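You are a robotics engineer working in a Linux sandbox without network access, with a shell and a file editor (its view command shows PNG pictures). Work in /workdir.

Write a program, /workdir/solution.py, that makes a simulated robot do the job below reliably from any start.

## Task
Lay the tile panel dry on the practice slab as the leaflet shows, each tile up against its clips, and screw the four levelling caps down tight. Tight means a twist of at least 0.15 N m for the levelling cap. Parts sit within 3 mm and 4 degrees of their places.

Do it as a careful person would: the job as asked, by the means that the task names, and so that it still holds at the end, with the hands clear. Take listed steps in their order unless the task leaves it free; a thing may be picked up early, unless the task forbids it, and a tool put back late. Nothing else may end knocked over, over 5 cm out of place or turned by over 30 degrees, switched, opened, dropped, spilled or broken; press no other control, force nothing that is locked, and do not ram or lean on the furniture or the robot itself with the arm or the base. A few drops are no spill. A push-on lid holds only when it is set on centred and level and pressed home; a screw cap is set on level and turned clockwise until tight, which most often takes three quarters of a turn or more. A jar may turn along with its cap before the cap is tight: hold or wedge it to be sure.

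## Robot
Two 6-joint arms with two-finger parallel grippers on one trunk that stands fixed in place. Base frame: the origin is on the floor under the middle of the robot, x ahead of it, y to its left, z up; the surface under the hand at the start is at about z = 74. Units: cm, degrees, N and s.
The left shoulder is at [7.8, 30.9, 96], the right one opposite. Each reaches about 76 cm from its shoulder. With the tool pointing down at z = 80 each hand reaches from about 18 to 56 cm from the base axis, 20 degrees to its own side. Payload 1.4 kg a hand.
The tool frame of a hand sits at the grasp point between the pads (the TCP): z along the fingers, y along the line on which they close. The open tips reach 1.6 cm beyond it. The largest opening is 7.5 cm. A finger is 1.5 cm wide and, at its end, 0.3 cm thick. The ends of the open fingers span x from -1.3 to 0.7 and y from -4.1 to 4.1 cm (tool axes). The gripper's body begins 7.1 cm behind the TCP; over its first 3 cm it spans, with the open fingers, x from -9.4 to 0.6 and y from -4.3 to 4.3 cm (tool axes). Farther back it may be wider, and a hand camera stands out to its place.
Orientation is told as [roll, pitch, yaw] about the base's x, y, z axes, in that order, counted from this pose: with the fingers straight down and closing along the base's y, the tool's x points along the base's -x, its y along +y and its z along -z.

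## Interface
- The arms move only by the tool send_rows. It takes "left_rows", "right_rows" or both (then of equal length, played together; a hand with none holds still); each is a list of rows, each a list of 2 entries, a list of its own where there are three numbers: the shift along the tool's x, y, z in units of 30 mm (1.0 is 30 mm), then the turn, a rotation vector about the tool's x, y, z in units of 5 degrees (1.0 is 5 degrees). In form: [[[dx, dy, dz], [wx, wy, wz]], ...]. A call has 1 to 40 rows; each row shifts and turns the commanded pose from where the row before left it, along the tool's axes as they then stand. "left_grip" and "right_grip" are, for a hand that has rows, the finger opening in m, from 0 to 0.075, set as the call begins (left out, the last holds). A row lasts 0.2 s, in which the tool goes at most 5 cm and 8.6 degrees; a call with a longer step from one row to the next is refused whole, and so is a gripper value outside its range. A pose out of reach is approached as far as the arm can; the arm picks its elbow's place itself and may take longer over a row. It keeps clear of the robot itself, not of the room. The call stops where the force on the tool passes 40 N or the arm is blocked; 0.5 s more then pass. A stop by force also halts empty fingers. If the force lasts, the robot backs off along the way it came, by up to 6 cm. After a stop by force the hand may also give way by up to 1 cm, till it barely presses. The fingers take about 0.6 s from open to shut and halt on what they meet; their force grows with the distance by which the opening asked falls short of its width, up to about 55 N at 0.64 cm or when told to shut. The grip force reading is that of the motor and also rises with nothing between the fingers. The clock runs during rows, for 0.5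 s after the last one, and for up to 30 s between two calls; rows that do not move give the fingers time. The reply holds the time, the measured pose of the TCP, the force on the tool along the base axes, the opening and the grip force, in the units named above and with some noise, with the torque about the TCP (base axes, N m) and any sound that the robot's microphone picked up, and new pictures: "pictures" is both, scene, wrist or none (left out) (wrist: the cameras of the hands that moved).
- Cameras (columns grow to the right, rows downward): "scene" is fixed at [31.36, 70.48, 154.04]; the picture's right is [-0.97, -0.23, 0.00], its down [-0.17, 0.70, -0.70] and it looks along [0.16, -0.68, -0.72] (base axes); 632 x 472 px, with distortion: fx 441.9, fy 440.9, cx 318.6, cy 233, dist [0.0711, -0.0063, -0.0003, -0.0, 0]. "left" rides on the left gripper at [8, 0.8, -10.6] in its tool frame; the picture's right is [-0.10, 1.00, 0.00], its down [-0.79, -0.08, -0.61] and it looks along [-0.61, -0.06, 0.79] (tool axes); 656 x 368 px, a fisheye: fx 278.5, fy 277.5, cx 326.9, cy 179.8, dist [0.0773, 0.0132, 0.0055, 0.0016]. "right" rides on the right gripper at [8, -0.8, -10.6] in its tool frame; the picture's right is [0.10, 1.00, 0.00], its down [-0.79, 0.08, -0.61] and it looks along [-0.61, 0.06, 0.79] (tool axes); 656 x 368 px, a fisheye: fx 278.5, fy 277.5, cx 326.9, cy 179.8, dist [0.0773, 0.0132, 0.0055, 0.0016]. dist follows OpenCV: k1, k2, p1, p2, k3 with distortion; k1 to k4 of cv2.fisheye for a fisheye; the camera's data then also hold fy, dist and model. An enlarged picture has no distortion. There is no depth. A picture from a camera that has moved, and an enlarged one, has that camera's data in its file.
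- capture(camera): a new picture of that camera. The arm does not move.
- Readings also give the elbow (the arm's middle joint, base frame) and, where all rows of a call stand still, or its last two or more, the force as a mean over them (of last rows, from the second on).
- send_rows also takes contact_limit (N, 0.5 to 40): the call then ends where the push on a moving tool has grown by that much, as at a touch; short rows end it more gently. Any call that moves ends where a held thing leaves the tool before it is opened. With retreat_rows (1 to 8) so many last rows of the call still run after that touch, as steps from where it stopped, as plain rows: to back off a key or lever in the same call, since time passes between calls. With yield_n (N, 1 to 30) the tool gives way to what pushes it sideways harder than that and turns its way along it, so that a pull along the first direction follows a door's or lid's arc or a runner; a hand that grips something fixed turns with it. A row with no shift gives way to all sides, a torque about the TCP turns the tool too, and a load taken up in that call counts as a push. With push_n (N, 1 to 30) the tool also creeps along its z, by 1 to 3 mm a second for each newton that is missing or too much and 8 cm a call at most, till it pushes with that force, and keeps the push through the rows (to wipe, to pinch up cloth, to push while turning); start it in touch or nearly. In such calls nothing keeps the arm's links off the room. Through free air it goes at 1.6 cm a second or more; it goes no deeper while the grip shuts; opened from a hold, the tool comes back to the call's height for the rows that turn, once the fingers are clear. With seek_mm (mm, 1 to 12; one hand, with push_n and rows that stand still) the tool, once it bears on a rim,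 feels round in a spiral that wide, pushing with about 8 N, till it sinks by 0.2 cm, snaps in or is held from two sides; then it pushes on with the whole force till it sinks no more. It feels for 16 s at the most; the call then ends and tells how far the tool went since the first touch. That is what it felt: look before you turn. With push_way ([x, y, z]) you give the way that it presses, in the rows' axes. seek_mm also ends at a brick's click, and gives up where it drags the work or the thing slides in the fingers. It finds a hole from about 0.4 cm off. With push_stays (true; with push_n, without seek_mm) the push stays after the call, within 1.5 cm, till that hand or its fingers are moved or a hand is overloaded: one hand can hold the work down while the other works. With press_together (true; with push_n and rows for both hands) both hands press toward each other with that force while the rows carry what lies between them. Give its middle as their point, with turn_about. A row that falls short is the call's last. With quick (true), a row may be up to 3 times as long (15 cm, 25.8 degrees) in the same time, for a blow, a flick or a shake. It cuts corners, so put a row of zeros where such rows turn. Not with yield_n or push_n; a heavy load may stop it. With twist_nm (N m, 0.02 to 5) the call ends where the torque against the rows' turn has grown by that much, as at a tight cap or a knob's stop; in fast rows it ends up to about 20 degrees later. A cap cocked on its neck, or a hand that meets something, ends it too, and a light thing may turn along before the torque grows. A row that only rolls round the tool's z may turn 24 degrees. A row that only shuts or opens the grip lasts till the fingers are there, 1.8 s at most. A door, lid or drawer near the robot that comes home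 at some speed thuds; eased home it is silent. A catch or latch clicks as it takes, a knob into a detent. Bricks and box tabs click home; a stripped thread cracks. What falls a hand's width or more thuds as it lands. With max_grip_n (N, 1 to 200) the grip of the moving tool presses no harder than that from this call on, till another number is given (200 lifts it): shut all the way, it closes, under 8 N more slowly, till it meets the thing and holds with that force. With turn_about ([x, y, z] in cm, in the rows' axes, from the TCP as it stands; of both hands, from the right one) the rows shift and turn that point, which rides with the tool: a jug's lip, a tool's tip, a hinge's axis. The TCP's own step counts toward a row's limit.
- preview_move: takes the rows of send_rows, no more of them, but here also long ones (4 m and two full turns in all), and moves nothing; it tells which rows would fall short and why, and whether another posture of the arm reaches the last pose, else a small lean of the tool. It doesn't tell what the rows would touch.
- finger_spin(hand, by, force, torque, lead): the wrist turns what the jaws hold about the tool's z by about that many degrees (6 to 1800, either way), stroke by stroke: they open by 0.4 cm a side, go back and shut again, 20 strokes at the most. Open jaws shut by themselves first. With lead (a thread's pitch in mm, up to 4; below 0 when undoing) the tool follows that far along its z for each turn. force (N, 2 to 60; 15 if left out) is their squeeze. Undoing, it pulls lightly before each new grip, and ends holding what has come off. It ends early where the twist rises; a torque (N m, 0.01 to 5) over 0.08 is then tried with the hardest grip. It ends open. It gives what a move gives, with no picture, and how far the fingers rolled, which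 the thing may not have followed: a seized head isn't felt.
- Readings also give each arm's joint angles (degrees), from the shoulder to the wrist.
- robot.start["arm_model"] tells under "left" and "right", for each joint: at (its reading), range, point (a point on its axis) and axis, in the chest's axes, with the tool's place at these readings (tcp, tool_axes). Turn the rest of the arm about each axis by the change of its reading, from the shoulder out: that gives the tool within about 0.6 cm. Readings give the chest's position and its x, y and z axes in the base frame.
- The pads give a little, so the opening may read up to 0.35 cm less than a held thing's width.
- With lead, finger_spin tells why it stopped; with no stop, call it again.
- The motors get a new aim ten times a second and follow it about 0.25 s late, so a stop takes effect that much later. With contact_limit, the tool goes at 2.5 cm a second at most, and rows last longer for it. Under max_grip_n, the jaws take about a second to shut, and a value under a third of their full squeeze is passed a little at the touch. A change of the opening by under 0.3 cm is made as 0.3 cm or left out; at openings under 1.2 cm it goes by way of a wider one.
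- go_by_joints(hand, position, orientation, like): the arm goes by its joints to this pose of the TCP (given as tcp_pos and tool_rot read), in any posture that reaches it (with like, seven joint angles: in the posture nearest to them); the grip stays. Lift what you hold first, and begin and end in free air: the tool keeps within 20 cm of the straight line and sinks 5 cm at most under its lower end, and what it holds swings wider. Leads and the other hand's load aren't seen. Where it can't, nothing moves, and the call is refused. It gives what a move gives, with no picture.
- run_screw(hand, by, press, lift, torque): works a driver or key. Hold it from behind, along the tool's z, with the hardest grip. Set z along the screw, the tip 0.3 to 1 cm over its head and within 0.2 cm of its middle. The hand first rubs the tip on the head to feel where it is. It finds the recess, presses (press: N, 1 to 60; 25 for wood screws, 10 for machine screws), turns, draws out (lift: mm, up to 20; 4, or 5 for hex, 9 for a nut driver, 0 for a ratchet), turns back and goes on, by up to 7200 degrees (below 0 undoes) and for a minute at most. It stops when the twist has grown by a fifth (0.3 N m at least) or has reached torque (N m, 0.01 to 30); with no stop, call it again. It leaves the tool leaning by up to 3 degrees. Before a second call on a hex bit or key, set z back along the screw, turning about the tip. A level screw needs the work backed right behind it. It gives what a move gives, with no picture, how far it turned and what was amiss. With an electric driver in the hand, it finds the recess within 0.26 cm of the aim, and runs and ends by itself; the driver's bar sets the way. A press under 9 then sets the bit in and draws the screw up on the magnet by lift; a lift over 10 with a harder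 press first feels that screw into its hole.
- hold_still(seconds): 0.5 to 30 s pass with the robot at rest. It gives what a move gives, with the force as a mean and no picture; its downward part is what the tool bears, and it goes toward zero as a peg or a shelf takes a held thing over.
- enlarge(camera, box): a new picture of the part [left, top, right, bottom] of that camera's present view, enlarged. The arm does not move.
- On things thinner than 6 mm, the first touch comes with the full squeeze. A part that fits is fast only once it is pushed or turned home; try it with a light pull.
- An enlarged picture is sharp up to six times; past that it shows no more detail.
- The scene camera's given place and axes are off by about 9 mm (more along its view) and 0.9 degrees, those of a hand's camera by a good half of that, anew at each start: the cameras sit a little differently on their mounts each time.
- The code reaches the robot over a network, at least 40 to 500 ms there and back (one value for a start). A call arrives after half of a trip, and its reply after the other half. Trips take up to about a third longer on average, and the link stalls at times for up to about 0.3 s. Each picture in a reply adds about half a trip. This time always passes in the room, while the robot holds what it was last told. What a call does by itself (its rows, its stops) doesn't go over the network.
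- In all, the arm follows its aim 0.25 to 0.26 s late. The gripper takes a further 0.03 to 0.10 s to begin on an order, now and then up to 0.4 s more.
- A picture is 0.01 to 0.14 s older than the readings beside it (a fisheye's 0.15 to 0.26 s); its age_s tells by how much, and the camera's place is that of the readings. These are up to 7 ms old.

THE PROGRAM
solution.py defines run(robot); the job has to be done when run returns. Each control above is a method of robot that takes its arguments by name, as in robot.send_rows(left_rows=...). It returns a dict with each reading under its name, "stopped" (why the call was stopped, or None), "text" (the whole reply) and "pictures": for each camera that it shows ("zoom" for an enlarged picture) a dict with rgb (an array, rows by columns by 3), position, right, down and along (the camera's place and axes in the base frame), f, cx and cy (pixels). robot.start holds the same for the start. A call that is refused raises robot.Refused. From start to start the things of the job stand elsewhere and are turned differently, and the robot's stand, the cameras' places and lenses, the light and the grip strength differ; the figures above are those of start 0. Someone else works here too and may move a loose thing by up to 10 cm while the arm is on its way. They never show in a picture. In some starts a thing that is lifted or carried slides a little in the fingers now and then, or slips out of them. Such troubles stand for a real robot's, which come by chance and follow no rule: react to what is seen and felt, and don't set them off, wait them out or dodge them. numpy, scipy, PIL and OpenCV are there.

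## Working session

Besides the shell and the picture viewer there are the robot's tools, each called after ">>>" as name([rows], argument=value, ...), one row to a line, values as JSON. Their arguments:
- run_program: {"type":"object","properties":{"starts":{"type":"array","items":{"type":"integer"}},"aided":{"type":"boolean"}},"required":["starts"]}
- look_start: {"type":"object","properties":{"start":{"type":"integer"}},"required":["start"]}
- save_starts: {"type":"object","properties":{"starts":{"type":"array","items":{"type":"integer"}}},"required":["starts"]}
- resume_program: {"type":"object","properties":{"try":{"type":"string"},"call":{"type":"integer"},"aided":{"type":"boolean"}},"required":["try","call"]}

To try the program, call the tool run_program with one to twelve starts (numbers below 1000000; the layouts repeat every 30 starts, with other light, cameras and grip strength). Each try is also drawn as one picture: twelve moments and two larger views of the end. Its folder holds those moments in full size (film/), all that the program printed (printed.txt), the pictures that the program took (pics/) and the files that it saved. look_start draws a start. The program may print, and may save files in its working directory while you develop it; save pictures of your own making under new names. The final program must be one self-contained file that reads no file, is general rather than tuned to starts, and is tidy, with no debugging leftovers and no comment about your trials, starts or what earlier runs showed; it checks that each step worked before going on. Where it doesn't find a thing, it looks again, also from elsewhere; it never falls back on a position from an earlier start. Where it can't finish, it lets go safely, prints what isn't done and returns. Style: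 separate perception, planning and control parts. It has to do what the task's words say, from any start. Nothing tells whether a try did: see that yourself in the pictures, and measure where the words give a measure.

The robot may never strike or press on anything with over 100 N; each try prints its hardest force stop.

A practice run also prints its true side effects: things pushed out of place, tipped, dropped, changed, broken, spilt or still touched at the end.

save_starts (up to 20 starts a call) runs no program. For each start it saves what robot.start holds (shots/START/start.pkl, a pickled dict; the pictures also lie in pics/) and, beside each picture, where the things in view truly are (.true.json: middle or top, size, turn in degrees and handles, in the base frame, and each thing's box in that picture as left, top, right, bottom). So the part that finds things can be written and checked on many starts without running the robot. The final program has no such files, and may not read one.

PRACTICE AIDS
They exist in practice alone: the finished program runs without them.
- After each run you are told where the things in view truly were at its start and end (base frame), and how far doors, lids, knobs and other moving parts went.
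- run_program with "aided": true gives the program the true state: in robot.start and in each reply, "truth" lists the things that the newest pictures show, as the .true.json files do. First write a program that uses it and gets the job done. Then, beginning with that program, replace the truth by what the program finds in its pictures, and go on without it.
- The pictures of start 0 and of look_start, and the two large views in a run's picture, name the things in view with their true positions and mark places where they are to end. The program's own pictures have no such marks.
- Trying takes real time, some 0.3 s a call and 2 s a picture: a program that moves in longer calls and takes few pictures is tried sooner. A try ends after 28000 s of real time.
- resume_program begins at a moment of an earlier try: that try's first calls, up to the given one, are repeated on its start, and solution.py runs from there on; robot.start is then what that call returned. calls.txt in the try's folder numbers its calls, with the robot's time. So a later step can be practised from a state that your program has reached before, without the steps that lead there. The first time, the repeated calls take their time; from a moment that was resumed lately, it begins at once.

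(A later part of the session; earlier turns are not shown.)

```bash
cd /workdir/dev; cat src/40_arm_model.py src/50_search.py
```

```text
# =============================================================================
# Perception: where an arm really is, learnt from its pictures of the slab and of its own fingers
# =============================================================================

UPPER_ARM, FOREARM, ELBOW_BEND = 26.4, math.hypot(6.0, 24.5), math.degrees(math.atan2(6.0, 24.5))
SHOULDER_OFFSET, WRIST_LINK, TOOL_OFFSET = 2.0, 7.4, np.array([4.4, 0.0, 16.63])
LOWEST_JOINTS = np.array([-148.0, -88.0, 31.0, -88.0, 2.0, -118.0])
HIGHEST_JOINTS = np.array([173.0, 118.0, 175.0, 88.0, 178.0, 118.0])


class Linkage:
    """An arm's joints as its motors tell them, in the robot's base frame."""

    def __init__(self, side, chest):
        self.side = side
        self.shoulder = np.asarray(chest) + (6.0, 30.0 * side, 0.0)
        self.flange = np.array([[1, 0, 0], [0, 0, -side], [0, side, 0]], float)

    def chain(self, joints):
        """The points of shoulder, elbow, forearm's end and wrist, and the tool's pose."""
        swing = turn(UP * -self.side * joints[0])
        pitches = np.radians(np.cumsum(joints[1:4]) - (0, ELBOW_BEND, 0))
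        links = np.stack([np.sin(pitches), np.zeros(3), np.cos(pitches)], 1) * [[UPPER_ARM], [FOREARM], [WRIST_LINK]]
        points = self.shoulder + np.cumsum(np.vstack([X_AXIS * SHOULDER_OFFSET, links]), axis=0) @ swing.T
        rotation = (swing @ turn(Y_AXIS * sum(joints[1:4])) @ turn(X_AXIS * -self.side * joints[4])
                    @ turn(Y_AXIS * joints[5]) @ self.flange)
        return points, pose(points[3] + rotation @ TOOL_OFFSET, rotation)

    def tool(self, joints):
        return self.chain(joints)[1]

    def joints(self, tools):
        """The joint angles for poses of the tool. Beyond reach the elbow's angle runs out of range."""
        x, y, z = np.moveaxis(tools[..., :3, 3] - tools[..., :3, :3] @ TOOL_OFFSET - self.shoulder, -1, 0)
        swing = np.arctan2(y, x)
        east, north, up = np.moveaxis(tools[..., :3, :3], (-2, -1), (0, 1))
        outward, sideways = east * np.cos(swing) + north * np.sin(swing), north * np.cos(swing) - east * np.sin(swing)
        roll = np.arccos(np.clip(-self.side * sideways[2], -1, 1))
        pitch = np.arctan2(outward[2], up[2]) % (2 * np.pi)
        across = outward * np.cos(pitch) - up * np.sin(pitch)
        out = np.hypot(x, y) - SHOULDER_OFFSET - WRIST_LINK * np.sin(pitch)
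        rise = z - WRIST_LINK * np.cos(pitch)
        cosine = (out * out + rise * rise - UPPER_ARM ** 2 - FOREARM ** 2) / (2 * UPPER_ARM * FOREARM)
        bend = np.arccos(np.clip(cosine, -1, 1))
        lift = np.arctan2(out, rise) - np.arctan2(FOREARM * np.sin(bend), UPPER_ARM + FOREARM * np.cos(bend))
        elbow = bend + math.radians(ELBOW_BEND)
        return np.degrees(np.stack([-self.side * swing, lift, elbow - 2 * np.maximum(0, cosine - 1), pitch - lift - elbow,
                                    roll, self.side * np.arctan2(across[1], across[0])], -1))

    def levers(self, joints):
        """The lever with which the hand's weight turns each joint."""
        points, tool = self.chain(joints)
        weight = points[3] + 7.0 * tool[:3, 2]
        swing = turn(UP * -self.side * joints[0])
        out = (weight - points[:3]) @ swing[:, 0]
        aside = self.side * (weight - points[3]) @ swing[:, 1]
        return np.array([0.0, out[0] - 40.0, out[1] - 25.0, out[2], aside, 0.0])


class Calibration:
    """A Kalman filter over the errors of one arm: where its readings put the tool in the work frame.

    The state holds the joints' offsets, their play, their sag under the hand's weight, the shift
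    and lean of the whole arm, the camera's seat on the hand, and a passing rest in the joints and
    in the tool's position that fades as the arm moves on.
    """

    OFFSET, PLAY, SAG, MOUNT, SEAT = (slice(i, i + 6) for i in range(0, 30, 6))
    REST, JOINT_REST, TOOL_REST = slice(30, 39), slice(30, 36), slice(36, 39)
    REST_SIGMAS = np.array([0.09, 0.02, 0.02, 0.08, 0.04, 0.05, 0.025, 0.025, 0.025])

    def __init__(self, linkage, camera_in_tool):
        self.linkage, self.camera_in_tool = linkage, camera_in_tool
        self.base = pose((0, 0, -SLAB_Z_IN_BASE))
        self.state = np.zeros(39)
        self.state[self.OFFSET] = (0, 0.8, -0.3, 0, 0, 0)
        self.state[self.PLAY] = (0.22, 0.06, 0.02, 0.05, 0.15, 0.13)
        self.state[self.SAG] = (0, 0.004, 0, 0.045, 0.02, 0)
        self.state[self.MOUNT] = (0, 0, -0.4, 0, -0.9, 0)
        self.spread = np.diag(np.concatenate([
            (2.6, 1.0, 1.0, 2.2, 2.0, 2.5), [0.04] * 6, (1e-4, 0.008, 0.008, 0.02, 0.03, 1e-4),
            (2.5, 2.5, 0.5, 0.3, 0.5, 1e-4), [0.6] * 3, [0.45] * 3, self.REST_SIGMAS]) ** 2)

    def _true_joints(self, joints, slack, state):
        return (joints + state[self.OFFSET] + state[self.JOINT_REST] - state[self.PLAY] * slack
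                + state[self.SAG] * self.linkage.levers(joints))

    def _mount(self, state):
        shoulder = pose(self.linkage.shoulder)
        return shifted(self.base @ moved(shoulder, state[self.MOUNT]) @ inverse(shoulder), state[self.TOOL_REST])

    def tool(self, joints, slack, state=None):
        """The tool's pose for these readings; slack tells, from -1 to 1, which way each joint trails."""
        state = self.state if state is None else state
        return self._mount(state) @ self.linkage.tool(self._true_joints(joints, slack, state))

    def camera(self, state=None):
        """The camera's pose in the tool frame."""
        return moved(self.camera_in_tool, (self.state if state is None else state)[self.SEAT])

    def rough_joints(self, tools):
        return self.linkage.joints(inverse(self._mount(self.state)) @ tools) - self.state[self.OFFSET]

    def joints(self, tool):
        """The readings at which the tool stands at this pose, with each joint amid its play."""
        rough = self.rough_joints(tool)
        return 2 * rough + self.state[self.OFFSET] - self._true_joints(rough, 0.0, self.state)

    @property
    def play(self):
        return np.maximum(self.state[self.PLAY], 0.01)

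    def travel(self, change):
        """Lets the passing rest fade after the joints have turned by that much."""
        fade = np.ones(39)
        fade[self.JOINT_REST] = np.exp(-0.05 - np.abs(change) / 1.5)
        fade[self.TOOL_REST] = math.exp(-0.02 - np.abs(change).max() / 20)
        self.state *= fade
        self.spread *= np.outer(fade, fade)
        self.spread[self.REST, self.REST] += np.diag((1 - fade[self.REST] ** 2) * self.REST_SIGMAS ** 2)

    def unsettle(self, factor):
        self.spread[self.REST, self.REST] += np.diag(self.REST_SIGMAS ** 2) * factor

    def learn(self, shows, measure, doubt):
        """Learns from a fit. shows(state) is the pose at which a thing should be seen;
        measure(pose, spread) fits it, or gives None; doubt is the spread of one picture alone."""
        slope, expected = derivative(shows, self.state), shows(self.state)
        spread = slope @ self.spread @ slope.T + doubt
        fit = measure(expected, spread)
        if fit is None:
            return None
        misfit = twist_between(expected, fit.pose)
        surprise = misfit @ np.linalg.solve(spread, misfit) / 20
        if surprise > 1:
            self.unsettle(surprise)
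            spread = slope @ self.spread @ slope.T + doubt * surprise
        gain = self.spread @ slope.T @ np.linalg.inv(spread)
        self.state = self.state + gain @ misfit
        self.state += gain @ (slope @ gain @ misfit - twist_between(expected, shows(self.state)))
        self.spread = self.spread - gain @ (spread - fit.spread) @ gain.T
        return fit


# =============================================================================
# Perception: finding the slab and the parts in a picture
# =============================================================================

class TopView:
    """A picture redrawn as seen from above on a level plane; rows run along x, columns along y."""

    def __init__(self, look, low, high, z, cell):
        self.low, self.cell, self.z = np.asarray(low, float), cell, z
        xs, ys = (np.arange(a, b, cell) for a, b in zip(low, high))
        points = np.stack(np.meshgrid(xs, ys, [z], indexing="ij"), -1)[:, :, 0]
        self.colours = look.views[0].colours(look.views[0].project(look.in_camera(points)))
        coarse = points[1::3, 1::3]
        seen = np.float32(look.sees(coarse.reshape(-1, 3)).reshape(coarse.shape[:2]))
        self.seen = cv2.resize(seen, points.shape[1::-1], interpolation=cv2.INTER_NEAREST)

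    def mean(self, values, half, yaw, centre=(0.0, 0.0), hole=None):
        """At each cell the mean of the values over a turned oblong, and the share of it that is seen."""
        reach = math.ceil((math.hypot(*half) + math.hypot(*centre)) / self.cell)
        cells = np.stack(np.mgrid[-reach:reach + 1, -reach:reach + 1], -1) * self.cell
        local = np.abs(cells @ turn(UP * yaw)[:2, :2] - centre)
        kernel = np.float32((local <= half).all(axis=-1) & ((local > hole).any(axis=-1) if hole else True))
        kernel /= kernel.sum()
        share = cv2.filter2D(self.seen, -1, kernel, borderType=cv2.BORDER_CONSTANT)
        total = cv2.filter2D(np.float32(values) * self.seen, -1, kernel, borderType=cv2.BORDER_CONSTANT)
        return total / np.maximum(share, 0.02), share

    def peaks(self, scores, yaws, apart, least, count):
        """The best places, as flat poses, from one map of scores for each yaw."""
        best, turned = np.max(scores, axis=0), np.argmax(scores, axis=0)
        tops = np.argwhere((best == ndimage.maximum_filter(best, round(apart / self.cell) * 2 + 1)) & (best > least))
        tops = sorted(map(tuple, tops), key=lambda cell: -best[cell])[:count]
        return [flat_pose((*(self.low + np.array(cell) * self.cell), self.z), yaws[turned[cell]]) for cell in tops]


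def slab_guesses(look):
    """Where a bright, even oblong of the slab's size shows; the look is in the base's axes."""
    top = TopView(look, (15, -50), (85, 50), 0.0, 0.6)
    bright = np.log(top.colours[..., 2] + 0.1)
    yaws, scores = np.arange(-24, 25, 4), []
    inner, outer = np.array(SLAB_HALF) - 0.5, np.array(SLAB_HALF) + 2.0
    for yaw in yaws:
        inside, share = top.mean(bright, inner, yaw)
        scatter = np.sqrt(np.maximum(top.mean(bright ** 2, inner, yaw)[0] - inside ** 2, 0))
        around, _ = top.mean(bright, outer, yaw, hole=SLAB_HALF)
        scores.append((inside - around - scatter) * np.minimum(share / 0.6, 1))
    return top.peaks(scores, yaws, 3.0, 0.05, 3)


def slab_grey(picture, look, slab):
    """The colour of the slab's top in a picture."""
    across, along = np.meshgrid(np.linspace(-7, 7, 15), np.linspace(-13, 13, 27))
    points = apply(slab, np.stack([across.ravel(), along.ravel(), np.zeros(across.size)], 1))
    pixels = look.views[0].project(look.in_camera(points[look.sees(points)])).round().astype(int)
    return np.median(picture["rgb"][pixels[:, 1], pixels[:, 0]], axis=0) if len(pixels) > 30 else None


class Eye:
    """A hand's camera with what has been learnt about it and its arm."""

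    def __init__(self, linkage, picture, tool_as_read):
        axes = np.stack([picture["right"], picture["down"], picture["along"]], 1)
        camera = pose(picture["position"], Rotation.from_matrix(axes).as_matrix())
        self.calibration = Calibration(linkage, inverse(tool_as_read) @ camera)
        self.grey, self.knows_slab = np.full(3, 170.0), False
        self.joints = self.slack = None

    def look(self, pictures, joints, slack, opening):
        self.joints, self.slack = joints, slack
        return self._update(Look([View(picture, self.grey) for picture in pictures], None, None, opening))

    def _update(self, look):
        look.tool = self.calibration.tool(self.joints, self.slack)
        look.eye = look.tool @ self.calibration.camera()
        return look

    def find_slab(self, picture, joints, slack, opening):
        """Searches the picture for the slab and, if it is there, makes it the work frame."""
        calibration, fits = self.calibration, []
        look = self.look([picture], joints, slack, opening)
        for guess in slab_guesses(look):
            grey = slab_grey(picture, look, guess)
            if grey is not None:
                trial = Look([View(picture, grey)], look.eye, look.tool, opening)
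                fit = fit_shape(SLAB, guess, spread_of(1.2, 3.0), trial)
                fits.append((fit_shape(SLAB, fit.pose, spread_of(0.4, 1.0), trial), grey))
        fits = [(fit, grey) for fit, grey in fits if fit.holds(0.7, 0.45)]
        if not fits:
            return
        fit, self.grey = max(fits, key=lambda pair: pair[0].agreement * pair[0].seen)
        base, seen_at = calibration.base, inverse(look.eye) @ fit.pose
        calibration.base = inverse(flat_pose((*fit.pose[:2, 3], 0.0), yaw_of(fit.pose))) @ base
        look = self.look([picture], joints, slack, opening)
        self.knows_slab = self.learn_from_slab(look, (), look.eye @ seen_at)
        if not self.knows_slab:
            calibration.base = base

    def learn_from_slab(self, look, parts, found=None):
        """Corrects the calibration, and the look with it, by where the slab shows."""
        calibration = self.calibration

        def shows(state):
            return look.eye @ inverse(calibration.tool(self.joints, self.slack, state) @ calibration.camera(state))

        def measure(guess, spread):
            if found is not None:
                guess, spread = found, spread_of(0.3, 1.0)
            fit = fit_shape(SLAB, guess, spread, look, parts)
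            if fit.seen > 0.08 and fit.agreement < 0.85:
                wider = fit_shape(SLAB, guess, spread + spread_of(0.3, 0.5), look, parts)
                if wider.agreement > fit.agreement + 0.1:
                    fit = wider
            return fit if fit.holds(0.6, 0.08) else None

        doubt = spread_of(0.02, 0.04)
        fit = calibration.learn(shows, measure, doubt)
        self.last = fit  # DEV
        if fit is not None:
            look.eye = inverse(fit.pose) @ look.eye
            look.tool = look.eye @ inverse(calibration.camera())
        return fit is not None

    def learn_from_fingers(self, look):
        """Corrects the camera's seat by where the open fingers show."""
        def measure(guess, spread):
            fingers = open_fingers(look.opening)
            fits = [fit_shape(fingers, shifted(guess, look.eye[:3, 2] * depth), spread, look, None)
                    for depth in (0.0, -1.0, 1.0)]
            fit = max(fits, key=lambda fit: fit.agreement)
            return fit if fit.holds(0.85) else None

        fit = self.calibration.learn(lambda state: look.eye @ inverse(self.calibration.camera(state)), measure,
                                     spread_of(0.01, 0.05))
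        self.last = fit  # DEV
        self._update(look)
        return fit is not None
```

```bash
cd /workdir/dev; cat src/55_scene.py src/60_room.py
```

```text
WORK_AREA = np.array([(-22.5, -58.0), (23.0, 56.0)])
FARTHEST_SIGHT = 48.0


def colour_match(part, look, others):
    """How well the colours suit the part where it should show, and the share of it that shows."""
    points, normals = part.kind.shape.skin
    points = apply(part.pose, points)
    facing = (unit(look.eye[:3, 3] - points) * (normals @ part.pose[:3, :3].T)).sum(axis=1)
    points, facing = points[facing > 0], facing[facing > 0]
    view, seen = look.views[0], look.in_camera(points)
    weights = facing * (view.shows(seen) & ~look.hidden(points, others))
    alike = likeness(part.kind, view.colours(view.project(seen)[None])[0])
    return float(alike @ weights / max(weights.sum(), 1e-6)), float(weights.sum() / facing.sum())


def sight_spread(look, point, across, along, turns):
    """A spread that is widest along the line of sight to a point."""
    sight = unit(point - look.eye[:3, 3])
    spread = spread_of(across, turns)
    spread[:3, :3] += np.outer(sight, sight) * along ** 2
    return spread


def rolled_over(kind, guess):
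    """A pose and, for a trim, the same on its edge and on its side."""
    return [guess @ turned_about(np.eye(4), X_AXIS * roll, kind.shape.centre)
            for roll in ((0, 45, -45, 90) if kind is TRIM else (0,))]


def flat_guesses(kind, look):
    """Poses at which a tile or a trim may lie, from where its colour fills an oblong of its size."""
    half = kind.shape.corners.max(axis=0)
    low = np.maximum(WORK_AREA[0] - 5, look.eye[:2, 3] - 36)
    high = np.minimum(WORK_AREA[1], look.eye[:2, 3] + 36)
    top = TopView(look, low, high, BOARD_Z + min(half[2], 0.5 + half[:2].min() / 5), 0.3)
    alike, scores = likeness(kind, top.colours), []
    yaws = np.arange(0, 180, 9 if kind.sort == "tile" else 4)
    for yaw in yaws:
        inside, share = top.mean(alike, half[:2], yaw)
        around, _ = top.mean(alike, half[:2] + 1.2, yaw, hole=tuple(half[:2] + 0.5))
        scores.append((inside - 0.8 * around) * np.minimum(share / 0.6, 1))
    for guess in top.peaks(scores, yaws, 1.2, 0.25, 8):
        guess[2, 3], sight = BOARD_Z, guess[:3, 3] - look.eye[:3, 3]
        rises = (1.0, 2.0) if over_slab(guess[:3, 3], 1.0) else (0.0,)
        poses = [rolled for rise in rises for rolled in rolled_over(kind, shifted(guess, sight * rise / sight[2]))]
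        yield [(p, sight_spread(look, p[:3, 3], 0.4, 0.8, turns)) for p in poses for turns in ((2, 2, 3), (9, 9, 4))]


@functools.cache
def attitudes(kind):
    """Rotations in which a clip or a cap may rest, with a penalty for the less common ones."""
    spins = np.arange(0, 180, 15) if kind is CLIP else [0]
    leans = (0, 18, 34, 65, 90, 110) if kind is CLIP else (0, 18, 36, 65, 99, 180)
    rows = [(turn(UP * way) @ turn(X_AXIS * lean) @ turn(UP * spin), 0.04 * (lean > 0) + 0.03 * (lean > 40))
            for lean in leans for way in (range(0, 360, 20) if lean % 180 else [0]) for spin in spins]
    return columns(rows)


def blobs(kind, look, known):
    """The sight lines of each patch of a kind's colour that no known part explains."""
    view = look.views[0]
    pixels = np.argwhere(ndimage.binary_opening(likeness(kind, view.image) > 0.4))[:, ::-1]
    rays = view.rays(pixels) @ look.eye[:3, :3].T
    ranges = (BOARD_Z - look.eye[2, 3]) / np.minimum(rays[:, 2], -1e-3)
    points = look.eye[:3, 3] + rays * ranges[:, None]
    fresh = ((points[:, :2] > WORK_AREA[0]) & (points[:, :2] < WORK_AREA[1] + 3)).all(axis=1) & (ranges < FARTHEST_SIGHT)
    fresh[fresh] = ~look.hidden(points[fresh] + 3 * rays[fresh], known)
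    mask = np.zeros(view.image.shape[:2], bool)
    mask[pixels[fresh, 1], pixels[fresh, 0]] = True
    labels = ndimage.label(mask)[0][pixels[:, 1], pixels[:, 0]]
    areas = np.bincount(labels, (ranges / view.focal[0]) ** 2)
    for label in np.flatnonzero((areas > 4) & (areas < 45)):
        patch = rays[labels == label]
        if label and areas[label] < 19:
            yield patch
        if label and areas[label] > 15:
            along = (patch - patch.mean(axis=0)) @ np.linalg.svd(patch - patch.mean(axis=0), full_matrices=False)[2][0]
            yield from np.array_split(patch[np.argsort(along)], max(2, round(areas[label] / 12)))


def lump_guesses(kind, look, known):
    """Poses at which a clip or a cap may rest, from how well their outlines suit a patch of colour."""
    rotations, penalties = attitudes(kind)
    corners = (kind.shape.corners - kind.shape.centre) @ rotations.transpose(0, 2, 1)
    angles = np.radians(np.arange(0, 360, 15))
    circle = np.stack([np.cos(angles), np.sin(angles)], 1)
    for rays in blobs(kind, look, known):
        sight = unit(rays.mean(axis=0))
        plane = np.linalg.svd(sight[None])[2][1:]
        rough = (BOARD_Z + 1.0 - look.eye[2, 3]) / sight[2]
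        patch = (rays @ plane.T / (rays @ sight)[:, None] @ circle.T).max(axis=0) + 0.3 / look.views[0].focal[0]
        outlines = (corners @ plane.T / (1 + corners @ sight / rough)[..., None] @ circle.T).max(axis=1)
        sizes = np.clip(outlines.mean(axis=1) / patch.mean(), rough - 2.5, rough + 2.5)
        misfits = patch * sizes[:, None] - outlines
        shifts = misfits @ circle / (len(circle) / 2)
        costs = np.sqrt(((misfits - shifts @ circle.T) ** 2).mean(axis=1)) + penalties + 0.02 * np.abs(sizes - rough)
        upright, lying = np.flatnonzero(penalties == 0), np.flatnonzero(rotations[:, 2, 2] < 0.1)
        guesses = []
        for i in dict.fromkeys([*upright[np.argsort(costs[upright])[:2]], *np.argsort(costs)[:4], *lying[np.argsort(costs[lying])[:2]]]):
            centre = look.eye[:3, 3] + sight * sizes[i] + shifts[i] @ plane
            turns = (7, 7, 7) if penalties[i] else (2, 2, 7)
            guesses.append((pose(centre - rotations[i] @ kind.shape.centre, rotations[i]),
                            sight_spread(look, centre, 0.2, 0.8, turns)))
        yield guesses


def unrest(part):
    """A penalty for a pose in which a part can hardly be at rest."""
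    skin = apply(part.pose, part.kind.shape.skin[0])
    lowest, leaning = apply(part.pose, part.kind.shape.corners)[:, 2].min(), lean_of(part.pose) > 8
    if SLAB.shape.distance(skin * (1, 1, 0)).min() <= 0:
        gap = max(-SLAB.shape.distance(skin).min(), lowest - 1.5, 0.0)
    else:
        levels = (TABLE_Z,) if 8 < lean_of(part.pose) < 50 else (TABLE_Z, BOARD_Z)
        gap = min(abs(lowest - level) for level in levels)
    return 0.04 * leaning + 0.25 * max(0.0, gap - 0.3) ** 2


def settle(part):
    """Refines the pose of a part that seems to lie flat on something by taking it that it does."""
    axes = part.pose[:3, :3].T * np.sign(part.pose[2, :3])[:, None]
    lean = turn_between(axes[axes[:, 2].argmax()], UP)
    if norm(lean) > 5:
        return
    corners = apply(turned_about(part.pose, lean, part.centre), part.kind.shape.corners)
    levels = (0.0, TILE_THICKNESS) if over_slab(part.centre) else (TABLE_Z, BOARD_Z)
    drop = min(np.array(levels) - corners[:, 2].min(), key=abs)
    spread = spread_at(part.spread, part.centre - part.pose[:3, 3])
    gain = spread[:, 2:5] @ np.linalg.inv(spread[2:5, 2:5] + np.diag([0.15 + max(0.0, abs(drop) - 0.5), 0.4, 0.4]) ** 2)
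    twist = gain @ (drop, *lean[:2])
    part.pose = shifted(turned_about(part.pose, twist[3:], part.centre), twist[:3])


def find_in_hand(kind, guess, look, others):
    """The pose of a held part, if it shows, and whether the part has slid from where it was thought to be.
    The pads leave it little room but to shift and turn between them; the plainest account that fits is taken."""
    usual = (1.0, 0.8, 1.0) if kind is TRIM else (1.5, 3.0, 1.5)
    turned = (1.5, 12, 1.5) if kind.sort in ("trim", "tile") else (8, 15, 5)
    fits = []
    for shifts, turns in ((0.2, 0.09, 0.15), usual), ((0.6, 0.12, 0.5), usual), ((0.7, 0.12, 0.7), turned):
        spread = spread_at(spread_of(shifts, turns, look.tool[:3, :3]), guess[:3, 3] - look.tool[:3, 3])
        fit = fit_shape(kind, guess, spread, look, others)
        if not fits or fit.holds(max(fits[-1].agreement + 0.1, 0.62), 0.2):
            fits.append(fit)
        if fits[-1].agreement > 0.82:
            break
    return fits[-1].pose if fits[-1].holds(0.6, 0.2) else None, len(fits) > 1


def overlap(one, other):
    return other.distance(apply(one.pose, one.kind.shape.skin[0])).min() < -0.45 or norm(one.centre - other.centre) < (
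        0.8 if TRIM in (one.kind, other.kind) else 2.0)


class Scene:
    """The parts, as far as they have been seen, and those that are not where they were thought to be."""

    def __init__(self):
        self.parts, self.missing = [], []

    def others(self, part):
        return [other for other in self.parts if other is not part]

    def lose(self, part):
        self.parts = self.others(part)
        self.missing.append(part)

    def lacking(self, credit=0.0):
        return [kind for kind, count in STOCK.items()
                if sum(part.kind is kind and part.credit >= credit for part in self.parts) < count]

    @staticmethod
    def judge(kind, guess, spread, look, others, least_shown=0.35, scope=1.0):
        """Fits a part. Its credit tells how well edges and colours bear it out; None if too little shows."""
        fit = fit_shape(kind, guess, spread, look, others, scope)
        part = Part(kind, fit.pose, fit.spread)
        colour, shown = colour_match(part, look, others)
        part.credit = fit.agreement * min(1.0, 0.3 + colour) if min(fit.seen, shown) > least_shown else None
        return part

    def search(self, kind, look):
        """Takes up the parts of a kind that show and are not known yet."""
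        for guesses in lump_guesses(kind, look, self.parts) if kind in (CLIP, CAP) else flat_guesses(kind, look):
            if any(overlap(Part(kind, guesses[0][0]), part) for part in self.parts if part.kind is kind):
                continue
            trials = [self.judge(kind, guess, spread, look, self.parts, 0.55) for guess, spread in guesses]
            best = max(trials, key=lambda part: (part.credit or 0) - unrest(part))
            rivals = [part for part in self.parts if overlap(best, part)]
            inside = ((best.centre[:2] > WORK_AREA[0]) & (best.centre[:2] < WORK_AREA[1])).all()
            if (inside and (best.credit or 0) - unrest(best) > (0.4 if kind in (CLIP, CAP) else 0.6)
                    and all(best.credit > part.credit and not part.placed for part in rivals)):
                self.parts = [part for part in self.parts if part not in rivals] + [best]
                settle(best)
        ranked = sorted((part for part in self.parts if part.kind is kind), key=lambda part: (not part.placed, -part.credit))
        self.parts = [part for part in self.parts if part not in ranked[STOCK[kind]:]]

    def recheck(self, part, look):
        """Measures a known part again. Gives whether it is there, or None if the look can't tell."""
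        others = self.others(part)
        if norm(part.centre - look.eye[:3, 3]) > FARTHEST_SIGHT or colour_match(part, look, others)[1] < 0.4:
            return None
        trial = self.judge(part.kind, part.pose, part.spread + spread_of(0.12, 0.7), look, others)
        if trial.credit is None:
            return None
        if trial.credit < 0.8:
            wider = self.judge(part.kind, part.pose, part.spread + spread_of(0.5, 5.0), look, others)
            trial = wider if (wider.credit or 0) > trial.credit + 0.08 else trial
        if trial.credit > 0.55:
            part.pose, part.spread, part.credit = trial.pose, trial.spread, (part.credit + trial.credit) / 2
            settle(part)
        return trial.credit > 0.55

    def refine(self, part, guess, looks):
        """Measures a part by some close looks together, searching ever farther from a guess.
        Gives the credits of the looks that show it."""
        kind, others = part.kind, self.others(part)
        starts = [(guess, spread_of(0.25, 2.5), scope) for scope in (0.3, 1.0)]
        starts += [(rolled, spread_of(0.5, 5.0), 1.0) for rolled in rolled_over(kind, guess)]
        best, best_credits, best_score = None, [], -math.inf
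        for start, spread, scope in starts:
            trial, credits = Part(kind, start, spread), []
            for look in looks:
                step = self.judge(kind, trial.pose, trial.spread + spread_of(0.03, 0.2), look, others, 0.25, scope)
                credits.append(step.credit or 0.0)
                trial = step if credits[-1] > 0.6 else trial
            score = np.mean(credits) - unrest(trial)
            if score > best_score + 0.06:
                best, best_credits, best_score = trial, [credit for credit in credits if credit > 0.6], score
            if best_score > 0.8:
                break
        if best_credits:
            part.pose, part.spread = best.pose, best.spread
        return best_credits

    def update(self, look):
        """Measures the loose parts in view, forgets those that are gone and searches for what is lacking."""
        doubted = [part for part in self.parts if not part.placed and self.recheck(part, look) is False]
        self.parts = [part for part in self.parts if part not in doubted]
        for kind in self.lacking(0.78):
            self.search(kind, look)
        for part in doubted:
            others = self.parts
            if (part.kind in self.lacking() and colour_match(part, look, others)[0] > 0.45
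                    and not any(overlap(part, other) for other in others)):
                self.parts.append(part)


# =============================================================================
# Planning: where the hand has room, and what the arms reach
# =============================================================================

HOPELESS = 30.0
BACK_OF_BENCH = 15.5
HAND_BODY = np.array([(x, y, z) for x in np.linspace(-9.4, 0.6, 8) for y in np.linspace(-4.3, 4.3, 7) for z in (-7.1, -10.1)
                      if x in (-9.4, 0.6) or abs(y) == 4.3]
                     + [(x, y, z) for x, z in ((9.0, -9.84), (10.5, -11.8), (5.0, -10.5)) for y in (-2.0, -0.7, 0.7, 2.0)]
                     + [(x - 4.4, y, z) for depth in (-14.0, -19.0) for x, y, z in ring(4.8, depth, 10)])


@functools.lru_cache(maxsize=64)
def finger_points(closed, opened):
    """Points along the edges of the fingers, over all the way between two openings."""
    sections = np.array(FINGER_SECTIONS[::-1]).T
    points = []
    for z in np.r_[np.linspace(FINGER_TIP, -1.4, 8), np.linspace(-2.0, -5.0, 5)]:
        least, greatest, thickness = (np.interp(z, sections[0], column) for column in sections[1:])
        ys = np.linspace(closed / 2 + 0.1, opened / 2 + thickness, 3 if z > -1 else 2)
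        points += [(x, side * y, z) for x in np.linspace(least, greatest, 3 if z > 1 else 2) for y in ys for side in (1, -1)]
    return np.array(points)


class Terrain:
    """The height of whatever lies about, as maps that are grown sideways by several margins.

    The boards are not looked for: their level counts everywhere, except round a part to be taken
    that is seen to lie lower."""

    CELL, LOW, HIGH = 0.15, np.array([-36.0, -68.0]), np.array([30.0, 66.0])
    MARGINS = (0.0, 0.1, 0.35, 0.7, 1.6)

    def __init__(self, parts, taken=None):
        heights = np.full(np.ceil((self.HIGH - self.LOW) / self.CELL).astype(int), BOARD_Z, np.float32)
        self._raise(heights, Part(SLAB, np.eye(4)))
        for centres, half, depth in (POCKETS, POCKET_HALF, POCKET_DEPTH), (GROOVES, GROOVE_HALF, GROOVE_DEPTH):
            for centre in centres:
                heights[self._patch(np.array(oblong(*half, 0.0, centre)))[0]] = -depth
        for part in parts:
            self._raise(heights, part)
        if taken is not None:
            self._sink(heights, taken)
        self.maps = np.stack([cv2.dilate(heights, cv2.getStructuringElement(cv2.MORPH_ELLIPSE, (size, size)))
                              for size in (2 * round(margin / self.CELL) + 1 for margin in self.MARGINS)])

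    def _cells(self, points):
        return ((np.clip(points[..., :2], self.LOW, self.HIGH - self.CELL) - self.LOW) / self.CELL).astype(int)

    def _patch(self, corners, border=0.0):
        """The cells round some points, and where they lie."""
        low, high = self._cells(corners.min(axis=0) - border), self._cells(corners.max(axis=0) + border) + 1
        cells = np.s_[low[0]:high[0], low[1]:high[1]]
        return cells, (np.stack(np.mgrid[cells], -1) + 0.5) * self.CELL + self.LOW

    def _raise(self, heights, part):
        for solid in part.kind.shape.solids:
            cells, places = self._patch(apply(part.pose, solid.corners))
            planes = solid.planes @ inverse(part.pose)
            slope = np.where(np.abs(planes[:, 2]) < 1e-4, 1e-4, planes[:, 2])
            levels = -(places @ planes[:, :2].T + planes[:, 3]) / slope
            top, bottom = levels[..., slope > 0].min(axis=-1), levels[..., slope < 0].max(axis=-1)
            heights[cells] = np.where(top > bottom, np.maximum(heights[cells], top), heights[cells])

    def _sink(self, heights, part):
        corners = apply(part.pose, part.kind.shape.corners)
        patch, lowest = heights[self._patch(corners, 3.0)[0]], corners[:, 2].min()
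        ground = (patch == BOARD_Z) | (patch < lowest + 0.15)
        patch[ground] = np.minimum(patch[ground], lowest)

    def heights(self, points, margin=0.0):
        cells = self._cells(points)
        return self.maps[self.MARGINS.index(margin)][cells[..., 0], cells[..., 1]]

    def gaps(self, poses, points, margins):
        """For each margin and each pose, the least height over the terrain of points that ride with it."""
        poses = np.float32(poses)
        placed = np.float32(points) @ poses[:, :3, :3].transpose(0, 2, 1) + poses[:, None, :3, 3]
        cells = self._cells(placed)
        index = cells[..., 0] * self.maps.shape[2] + cells[..., 1]
        return [(placed[..., 2] - self.maps[self.MARGINS.index(margin)].take(index)).min(axis=1) for margin in margins]

    def crowding(self, tools, closed, opened):
        """A cost for how near the hand comes to things, at each of some poses."""
        touch, close, near = (np.clip(-gap, 0, 1) for gap in self.gaps(tools, finger_points(closed, opened), (0.1, 0.35, 0.7)))
        body, round_body = self.gaps(tools, HAND_BODY, (0.7, 1.6))
        front = (tools[:, 0, :3] @ HAND_BODY[::5].T).max(axis=1) + tools[:, 0, 3]
        return (45 * touch + 2.0 * np.minimum(4 * close, 1) + 0.5 * np.minimum(4 * near, 1) + 40 * np.clip(0.6 - body, 0, 1)
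                + np.clip(1 - round_body / 2.2, 0, 1) ** 2 + (np.maximum(front - BACK_OF_BENCH, 0) / 4) ** 2)


def strain(calibration, tools):
    """A cost for how near poses of the tool bring an arm to the ends of its joints."""
    joints = calibration.rough_joints(tools)
    spare = np.minimum(joints - LOWEST_JOINTS, HIGHEST_JOINTS - joints)
    cost = (np.maximum(1 - spare / (12, 12, 18, 10, 25, 12), 0) ** 2).sum(axis=-1) * 1.5
    return np.where(spare.min(axis=-1) > 4.0, cost, np.inf)


def viewpoint(calibration, point, distance, yaw, tilt, roll=0.0):
    """A pose from which the hand's camera sees a point, turned as nearly as asked as the arm allows."""
    options = list(itertools.product((0, -20, 20, -40, 40), (0, -10, 10, 20, 30), (0, 3, 6, 10, 15, 20)))
    inward = unit((calibration.base[:3, :3] @ calibration.linkage.shoulder + calibration.base[:3, 3] - point) * (1, 1, 0))
    tools = []
    for more_yaw, more_tilt, back in options:
        rotation = tool_rotation(yaw + more_yaw, tilt + more_tilt, roll)
        position = point + inward * back - rotation @ (calibration.camera()[:3, 3] + distance * unit((-0.37, 0, 0.93)))
        tools.append(pose(np.maximum(position, (-np.inf, -np.inf, 6.5)), rotation))
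    costs = strain(calibration, np.array(tools)) + ((np.array(options) / (30, 18, 6)) ** 2).sum(axis=1)
    return tools[np.argmin(costs)] if np.isfinite(costs.min()) else None


def passage(calibration, terrain, start, goal, points, headroom=1.3):
    """Postures from one to another, raised so that points that ride with the tool clear the terrain."""
    count = 3 + int(np.abs(goal - start).max() / 4)
    postures = np.linspace(start, goal, count)
    for _ in range(2):
        tools = np.array([calibration.tool(posture, 0.0) for posture in postures])
        lifts = ndimage.maximum_filter1d(np.maximum(headroom - terrain.gaps(tools, points, (1.6,))[0], 0), 3)
        for posture, lift in zip(postures, lifts):
            posture += np.degrees(lift / (calibration.linkage.levers(posture)[1] + 40)) * np.array([0, -1, 0, 1, 0, 0])
    return [*np.minimum(postures, HIGHEST_JOINTS - 2), goal]
```

```bash
cd /workdir/dev; cat src/62_grips.py src/64_routes.py
```

```text
# =============================================================================
# Planning: how parts can be held, and where they go
# =============================================================================

@functools.cache
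def symmetries(kind):
    """The turns that leave a part looking the same."""
    turns = [flat_pose((0, 0, 0), yaw) for yaw in range(0, 360, 15 if kind is CAP else 180)]
    if kind is TRIM:
        turns += [turned_about(p, X_AXIS * 180, kind.shape.centre) for p in turns]
    return np.array(turns)


@dataclass(eq=False)
class Grip:
    """The tool's pose in a part's frame, and the part's width between the pads."""
    tool: np.ndarray
    width: float
    cost: float = 0.0

    def opening(self, gap):
        """An opening that leaves a gap on either side; the jaws make no narrow opening exactly."""
        return min(max(self.width + 2 * gap, 1.3), WIDEST_OPENING)


def pinch(yaw, tilt, point, width, cost=0.0, tips=None):
    """A grip with the middle of the pads at a point or, if given, with the fingertips at that height."""
    rotation = tool_rotation(yaw, tilt)
    tool = pose(point - rotation[:, 2] * 0.8, rotation)
    if tips is not None:
        tool[2, 3] += tips - apply(tool, [(-0.6, 0, FINGER_TIP), (0.6, 0, FINGER_TIP)])[:, 2].min()
    return Grip(tool, width, cost + min(max(abs(tilt - 10) - 12, 0) / 25, 1.3) ** 2)


@functools.cache
def grips(kind):
    tilts = (-15, 0, 10, 20, 30, 38, 46)
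    if kind.sort == "tile":
        return [pinch(90, tilt, (0, along, 0), 5.0, (along / 4) ** 2, 0.2) for tilt in tilts for along in (-3, -1.5, 0, 1.5, 3)]
    if kind is TRIM:
        pairs = list(itertools.product(tilts, range(-6, 7, 2)))
        upright = [pinch(0, tilt, (along, 0, 0), 1.0, (along / 4.5) ** 2, 0.6) for tilt, along in pairs]
        lying = [pinch(0, tilt, (along, 0, 0), 1.3, (along / 4.5) ** 2, -0.3) for tilt, along in pairs]
        return upright + [Grip(pose(kind.shape.centre, turn(X_AXIS * 90)) @ grip.tool, grip.width, grip.cost) for grip in lying]
    tilts += (58, 72, 90, 110, 135, 160, 180, -30, -50, -70, -90, -110, -130, -155)
    if kind is CLIP:
        options = [pinch(yaw, tilt, (0, 0, height), width, cost + abs(height - 2.2))
                   for yaw, width, cost in ((90, 0.29, 0.0), (0, 1.46, 0.3)) for tilt in tilts for height in (2.2, 2.6)]
        options += [pinch(yaw, tilt, (0, 0, 0.1), width, 1.5) for yaw, width in ((90, 3.0), (0, 3.6))
                    for tilt in tilts if abs(tilt) > 60]
    else:
        options = [pinch(0, tilt, (0, 0, height), width, cost) for tilt in tilts
                   for height, width, cost in ((2.4, 2.6, 0.0), (2.9, 2.6, 0.6), (0.3, 3.76, 1.5))]
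    return [grip for grip in options
            if kind.shape.distance(apply(grip.tool, finger_points(grip.width, grip.width))).min() > 0.04]


@functools.cache
def approaches(kind, grip):
    """The tool's poses in the part's frame from which a grip comes about, and their costs.
    A trim may be taken with the hand rolled over, for reach: it squares up between the pads."""
    tools, costs = [grip.tool], [0.0]
    for roll in (12, -12, 22, -22, 32, -32) if kind is TRIM else ():
        down = -UP if grip.width < 1.1 else Y_AXIS
        rolled = turned_about(grip.tool, X_AXIS * roll, kind.shape.centre)
        deepest = (apply(rolled, finger_points(grip.width, grip.opening(0.65))) @ down).max()
        tools.append(shifted(rolled, down * ((kind.shape.corners @ down).max() - 0.15 - deepest)))
        costs.append(0.6 + abs(roll) / 12)
    return np.array(tools), np.array(costs)


@dataclass
class Stage:
    """A part's pose on its way, the point on which it bears there, and the way it is pushed against its guides."""
    pose: np.ndarray
    point: np.ndarray
    push: np.ndarray


@dataclass(eq=False)
class Way:
    """How a part comes to rest: from that height down to its first stage, then on through the others.
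    A way that binds the part can't be gone back."""
    stages: list
    height: float
    rest: np.ndarray
    cost: float = 0.0
    binds: bool = False

    @property
    def poses(self):
        return np.array([shifted(self.stages[0].pose, UP * self.height)] + [stage.pose for stage in self.stages])


def straight_down(end, rest):
    return Way([Stage(end, end[:3, 3], np.zeros(3))], 2.0, rest)


def edge_first(rest, half, toward, steps, height, cost=0.0):
    """A way on which a part leans toward a corner of its place, touches down a little short of it
    and slides up to the guides there. Each step has the leans toward x and toward y, and by how
    much the part is short in x and in y."""
    toward, stages = np.array([*toward, 0.0]), []
    corner, guided = toward * (*half, 0.0), np.array([*steps[0][1], 0.0]) > 0
    for leans, short in steps:
        leans, short = np.array([*leans, 0.0]), np.array([*short, 0.0])
        leaning = turned_about(rest, np.cross(UP, toward * leans), rest[:3, 3] + corner)
        stages.append(Stage(shifted(leaning, -toward * short), rest[:3, 3] + corner * (leans > 0) - toward * short,
                            toward * (guided & (short == 0))))
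    return Way(stages, height, rest, cost)


@dataclass(eq=False)
class Place:
    """Where a part belongs, and the ways of bringing it there. outward points to where a tile that
    has to be pushed up to its clips comes from."""
    name: str
    kind: Kind
    pose: np.ndarray
    ways: list
    outward: np.ndarray = None
    part: Part = None
    tries: int = 0
    tight: bool = False

    def error(self, part):
        """The twist from this place to a part."""
        turns = [turn_vector(rotation @ self.pose[:3, :3].T) for rotation in (part.pose @ symmetries(self.kind))[:, :3, :3]]
        return np.r_[part.centre - apply(self.pose, self.kind.shape.centre), min(turns, key=norm)]

    def excess(self, part):
        """By how much a part's errors pass their limits. A cap may stand anywhere on its thread."""
        error = self.error(part)
        if self.kind is CAP:
            error[2] -= np.clip(error[2], 0, THREAD_LENGTH)
        return np.abs(error) - SEATING_LIMITS[self.kind.sort]

    def admits(self, part):
        return bool((self.excess(part) < 0).all())

    def is_plain(self, part):
        """Whether a part has been measured well enough to tell if it sits in this place."""
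        excess, sigmas = self.excess(part), np.sqrt(np.diag(part.spread))
        return (excess > 2 * sigmas).any() or (excess < -sigmas).all()

    def gap(self, part):
        """How far a tile that lies flat in line with its clips has to be pushed to be up against them."""
        error = self.error(part)
        if self.outward is None or np.any(np.abs(error) > (2.0, 0.45, 0.3, 2.0, 3.0, 10.0)):
            return 0.0
        return error[:3] @ self.outward + 4.5 * math.radians(abs(error[5]))

    def borders(self, other):
        return other is not self and norm(other.pose[:2, 3] - self.pose[:2, 3]) < 8


CORNERS = list(itertools.product((1, -1), repeat=2))
SEATING_LIMITS = {"trim": (0.22, 0.22, 0.2, 8.0, 0.9, 1.5), "clip": (0.17, 0.17, 0.2, 2.4, 2.4, 3.5),
                  "tile": (0.27, 0.28, 0.23, 1.7, 2.6, 3.0), "cap": (0.45, 0.45, 0.4, 10.0, 10.0, 180.0)}
FINGER_ROOM = 0.7


def trim_place(x, y):
    rest = flat_pose((x, y, -GROOVE_DEPTH))
    steps = [((1.3, 15), (0.35, 0.28)), ((1.3, 15), (0, 0.28)), ((0, 15), (0, 0.28)), ((0, 14), (0, 0)), ((0, 3), (0, 0))]
    ways = [edge_first(rest, (7.85, 0.5), corner, steps, 2.0) for corner in CORNERS]
    return Place(f"the edge trim at y = {y:.0f}", TRIM, rest, ways)


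def clip_place(x, y):
    rest = flat_pose((x, y, -POCKET_DEPTH))
    ways = [edge_first(rest, (1.5, 1.8), corner, [(leans, (0.36, 0.36)), (leans, (0, 0))], 2.0, (max(leans) - 6) / 15)
            for corner in CORNERS for leans in ((6, 6), (13, 6), (6, 13))]
    return Place(f"the clip at x = {x:.0f}, y = {y:.0f}", CLIP, rest, ways)


def tile_place(kind, row, column):
    """Tiles of the middle row go down between the clips' straps. The others are set down a little
    farther out, where a finger has room, and are then pushed up to their clips."""
    rest = flat_pose((row * ROW_PITCH, column * TILE_PITCH, 0.0))
    start, ends = shifted(rest, X_AXIS * row * FINGER_ROOM), [-column] if column else (1, -1)
    rolls = [(1, 0)] + [(side, roll) for side in (1, -1) for roll in ((7, 14, 20) if row else (6,))]
    ways = [edge_first(start, (2.5, 5.0), (side, end), [((roll, 7), (0, 0.33)), ((roll, 7), (0, 0)), ((roll, 0.5), (0, 0))],
                       2.2 if row else 3.6, roll / 12) for end in ends for side, roll in rolls]
    name = f"the {kind.name} in the {('near', 'middle', 'far')[row + 1]} row at y = {rest[1, 3]:.0f}"
    return Place(name, kind, shifted(rest, -X_AXIS * row * 0.05), ways, X_AXIS * row if row else None)


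def cap_place(x, y):
    """A cap is set on its thread and given a first turn."""
    rest = flat_pose((x, y, TILE_THICKNESS))
    top = rest[:3, 3] + UP * THREAD_LENGTH
    stages = [Stage(flat_pose(top, yaw), top, np.zeros(3)) for yaw in (0, -50)]
    return Place(f"the cap at x = {x:.0f}, y = {y:.0f}", CAP, rest, [Way(stages, 1.5, stages[-1].pose, binds=True)])


def leaflet_steps():
    """The places of each step, in the leaflet's order."""
    rows = (0, (WHITE, BLACK, WHITE)), (1, (GREEN, WHITE, GREEN)), (-1, (GREEN, WHITE, GREEN))
    return [[trim_place(*groove) for groove in GROOVES], [clip_place(*pocket) for pocket in POCKETS],
            *([tile_place(kind, row, column) for kind, column in zip(kinds, (1, 0, -1))] for row, kinds in rows),
            [cap_place(*pocket) for pocket in POCKETS]]


# =============================================================================
# Planning: which arm takes a part how, and where it is set down in between if it has to be
# =============================================================================

PICK_GAPS, RELEASE_GAP, RELAY_COST = ((0.65, 0.0), (0.25, 1.0)), 0.2, 2.0


def backed_off(tools, height):
    """Poses above others, in the plane of the pads."""
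    closing = tools[..., :3, 1]
    return shifted(tools, unit(UP - closing * closing[..., 2:]) * height)


def pick_hover(tools):
    return backed_off(tools, 5.0)


def pick_costs(calibration, terrain, tools, grip, gap):
    costs = np.maximum(strain(calibration, tools), strain(calibration, pick_hover(tools))) + tools[..., 2, 1] ** 2
    costs[tools[..., 2, 2] > -0.4] = np.inf
    possible = np.isfinite(costs)
    costs[possible] += terrain.crowding(tools[possible], grip.width, grip.opening(gap))
    return costs


def put_costs(calibration, terrain, tools, grip):
    """Costs of ways, given by the tool's poses along them in the last axis but two."""
    costs = strain(calibration, tools).max(axis=-1)
    possible = np.isfinite(costs)
    costs[possible] += terrain.crowding(tools[possible][:, -1], grip.width, grip.opening(RELEASE_GAP))
    return costs


def spare_spots(part, terrain):
    """Poses in which a part can rest on the slab or on laid tiles, and a cost for each."""
    shape, lying = part.kind.shape, part.kind.sort in ("cap", "clip") and lean_of(part.pose) > 60
    rotations = [turn(UP * yaw) for yaw in range(0, 180, {"cap": 180, "clip": 45}.get(part.kind.sort, 30))]
    rotations += [turn(UP * yaw) @ part.pose[:3, :3] for yaw in range(0, 360, 30) if lying]
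    spots, costs = [], []
    for rotation in rotations:
        skin = (shape.skin[0] - shape.centre) @ rotation.T
        bottom = ((shape.corners - shape.centre) @ rotation.T)[:, 2].min()
        for x, y in itertools.product(np.arange(-8.5, 9, 2.83), np.arange(-13.5, 14, 3.0)):
            under = terrain.heights(skin + (x, y, 0))
            level = under.max()
            if (-0.1 < level < TILE_THICKNESS + 0.25 and (under > level - 0.15).mean() > 0.8
                    and terrain.heights(skin + (x, y, 0), 0.7).max() < level + 0.15):
                spots.append(pose((x, y, level - bottom) - rotation @ shape.centre, rotation))
                costs.append(0.7 * (level > 0.5) + 0.5 * (under < level - 0.15).mean())
    return np.array(spots).reshape(-1, 4, 4), np.array(costs)


def release_leans(kind):
    """Leans from which a part falls onto its underside when it is let go, with their costs."""
    angles = {"tile": (12,), "trim": (15, 30), "clip": (20, 38), "cap": (15, 28)}[kind.sort]
    axes = {"tile": (X_AXIS, Y_AXIS), "trim": (X_AXIS,), "clip": (X_AXIS, Y_AXIS), "cap": (Y_AXIS,)}[kind.sort]
    leans = []
    for axis, angle, sign in itertools.product(axes, angles, (1, -1)):
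        leaning = pose(rotation=turn(axis * angle * sign))
        leans.append((shifted(leaning, UP * (0.1 - apply(leaning, kind.shape.corners)[:, 2].min())), 1.0 + angle / 20))
    return leans


@dataclass
class Pick:
    arm: object
    grip: Grip
    tool: np.ndarray
    opening: float
    cost: float


def grip_made(part, pick, tool, opening):
    """The grip that has come about where the fingers have shut with the tool at this pose.
    The part has squared up between the pads; a trim's width tells on which of its sides."""
    planned = inverse(pick.grip.tool)
    centre = apply(planned, part.kind.shape.centre)
    found = turned_about(planned, Y_AXIS * twist_between(np.eye(4), inverse(tool) @ pick.tool)[4], centre)
    found, width = shifted(found, (apply(inverse(tool), part.centre) - centre) * (1, 0, 1)), pick.grip.width
    if part.kind is TRIM and (opening > 1.03) != (width > 1.1):
        found, width = rolled_over(TRIM, found)[-1], 2.3 - width
    return Grip(inverse(found), width)


@dataclass
class Put:
    """poses: those of the way, turned as the part is held."""
    way: Way
    poses: np.ndarray
    cost: float
    is_final: bool


class Route:
    """The best means of bringing one part to a place: straight there, or over spare spots from
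    which the other arm, or another grip, takes it on."""

    def __init__(self, arms, part, place, others):
        self.arms, self.part, self.place, self.others = arms, part, place, others
        self.turns, self.grips = symmetries(part.kind), grips(part.kind)
        self.terrain = Terrain(others)
        self.spots, self.onward, self.leans = np.zeros((0, 4, 4)), np.zeros(0), [(np.eye(4), 0.0)]
        self.holds = list(itertools.product(arms, self.grips))
        self.remaining = np.array([self._to_place(arm, grip)[0].min() for arm, grip in self.holds])
        self.picks = self._picks()
        self.tried_relays = False

    def _picks(self, begun=None):
        terrain, picks = Terrain(self.others, self.part), []
        for arm, grip in self.holds:
            tools, extras = approaches(self.part.kind, grip)
            tools = self.part.pose @ self.turns[:, None] @ tools
            if begun is not None:
                extras = extras + np.minimum(np.linalg.norm((tools - begun) * (4, 4, 4, 1), axis=(-2, -1)) / 2, 1.0)
            options = [(pick_costs(arm.calibration, terrain, tools, grip, gap) + extras + extra, gap) for gap, extra in PICK_GAPS]
            costs, gap = min(options, key=lambda option: option[0].min())
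            failures = self.part.failed_grips
            cost = costs.min() + grip.cost + 1.5 * failures.count((arm.hand, grip)) + 0.5 * len(failures)
            picks.append(Pick(arm, grip, tools[lowest_at(costs)], grip.opening(gap), cost))
        return picks

    def _to_place(self, arm, grip):
        """Costs and tool poses by way and turn."""
        ways = self.place.ways
        tools = np.array([way.poses for way in ways])[:, None] @ (self.turns @ grip.tool)[:, None]
        return put_costs(arm.calibration, self.terrain, tools, grip) + [[way.cost] for way in ways], tools

    def _to_spots(self, arm, grip):
        """Costs and final tool poses by spot, lean and turn."""
        upright = self.spots[:, 2, 2] > 0.9
        tools = self.spots[:, None, None] @ (self.turns @ np.array([lean for lean, _ in self.leans])[:, None] @ grip.tool)
        costs = put_costs(arm.calibration, self.terrain, np.stack([shifted(tools, UP * 2), tools], -3), grip)
        costs[~upright, 1:] = np.inf
        return costs + [[cost] for _, cost in self.leans], tools

    def _from_spots(self, arm, grip):
        tools = self.spots[:, None] @ (self.turns @ grip.tool)
        return pick_costs(arm.calibration, self.terrain, tools, grip, PICK_GAPS[0][0]).min(axis=1) + grip.cost

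    def allow_relays(self):
        """Works out for each spare spot, and from that for each hold, the cost of the rest of the way."""
        self.tried_relays = True
        self.spots, spot_costs = spare_spots(self.part, self.terrain)
        if len(self.spots) == 0:
            return
        taking, direct = np.array([self._from_spots(*hold) for hold in self.holds]), self.remaining
        for leans in [], release_leans(self.part.kind):
            self.leans += leans
            leaving = np.array([self._to_spots(*hold)[0].min(axis=(1, 2)) for hold in self.holds])
            for _ in range(4):
                self.onward = (taking + self.remaining[:, None]).min(axis=0) + spot_costs + RELAY_COST
                self.remaining = np.minimum(direct, (leaving + self.onward).min(axis=1))
            if self.cost < 9:
                break

    @property
    def cost(self):
        return min(pick.cost + remaining for pick, remaining in zip(self.picks, self.remaining))

    def pick(self):
        """The best way to take the part; None if there is none."""
        costs = [pick.cost + remaining for pick, remaining in zip(self.picks, self.remaining)]
        return self.picks[np.argmin(costs)] if min(costs) < HOPELESS else None

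    def renew(self, others, begun):
        """The best pick after a closer look; the one that is begun is kept unless another is much better."""
        self.others, self.terrain = others, Terrain(others)
        self.picks = self._picks(begun.tool)
        return self.pick()

    def put(self, arm, grip, aside=False):
        """The best way to set the part down from a hold, if asked on a spare spot; None if there is none."""
        costs, tools = self._to_place(arm, grip)
        costs += HOPELESS * aside
        best = lowest_at(costs)
        put = Put(self.place.ways[best[0]], tools[best] @ inverse(grip.tool), costs[best], True)
        if put.cost > RELAY_COST + 2 and not self.tried_relays:
            self.allow_relays()
        if len(self.spots):
            costs, tools = self._to_spots(arm, grip)
            costs += np.minimum(self.onward, 20.0)[:, None, None]
            best = lowest_at(costs)
            if costs[best] < put.cost:
                way = straight_down(tools[best] @ inverse(grip.tool), self.spots[best[0]])
                put = Put(way, way.poses, costs[best], False)
        return put if put.cost < 2 * HOPELESS else None


def best_route(arms, candidates, parts, place):
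    """The cheapest route to a place for any of some parts."""
    routes = [Route(arms, part, place, [other for other in parts if other is not part]) for part in candidates]
    routes.sort(key=lambda route: min(pick.cost for pick in route.picks))
    if min(route.cost for route in routes) > RELAY_COST + 1.5:
        routes[0].allow_relays()
    return min(routes, key=lambda route: route.cost)
```

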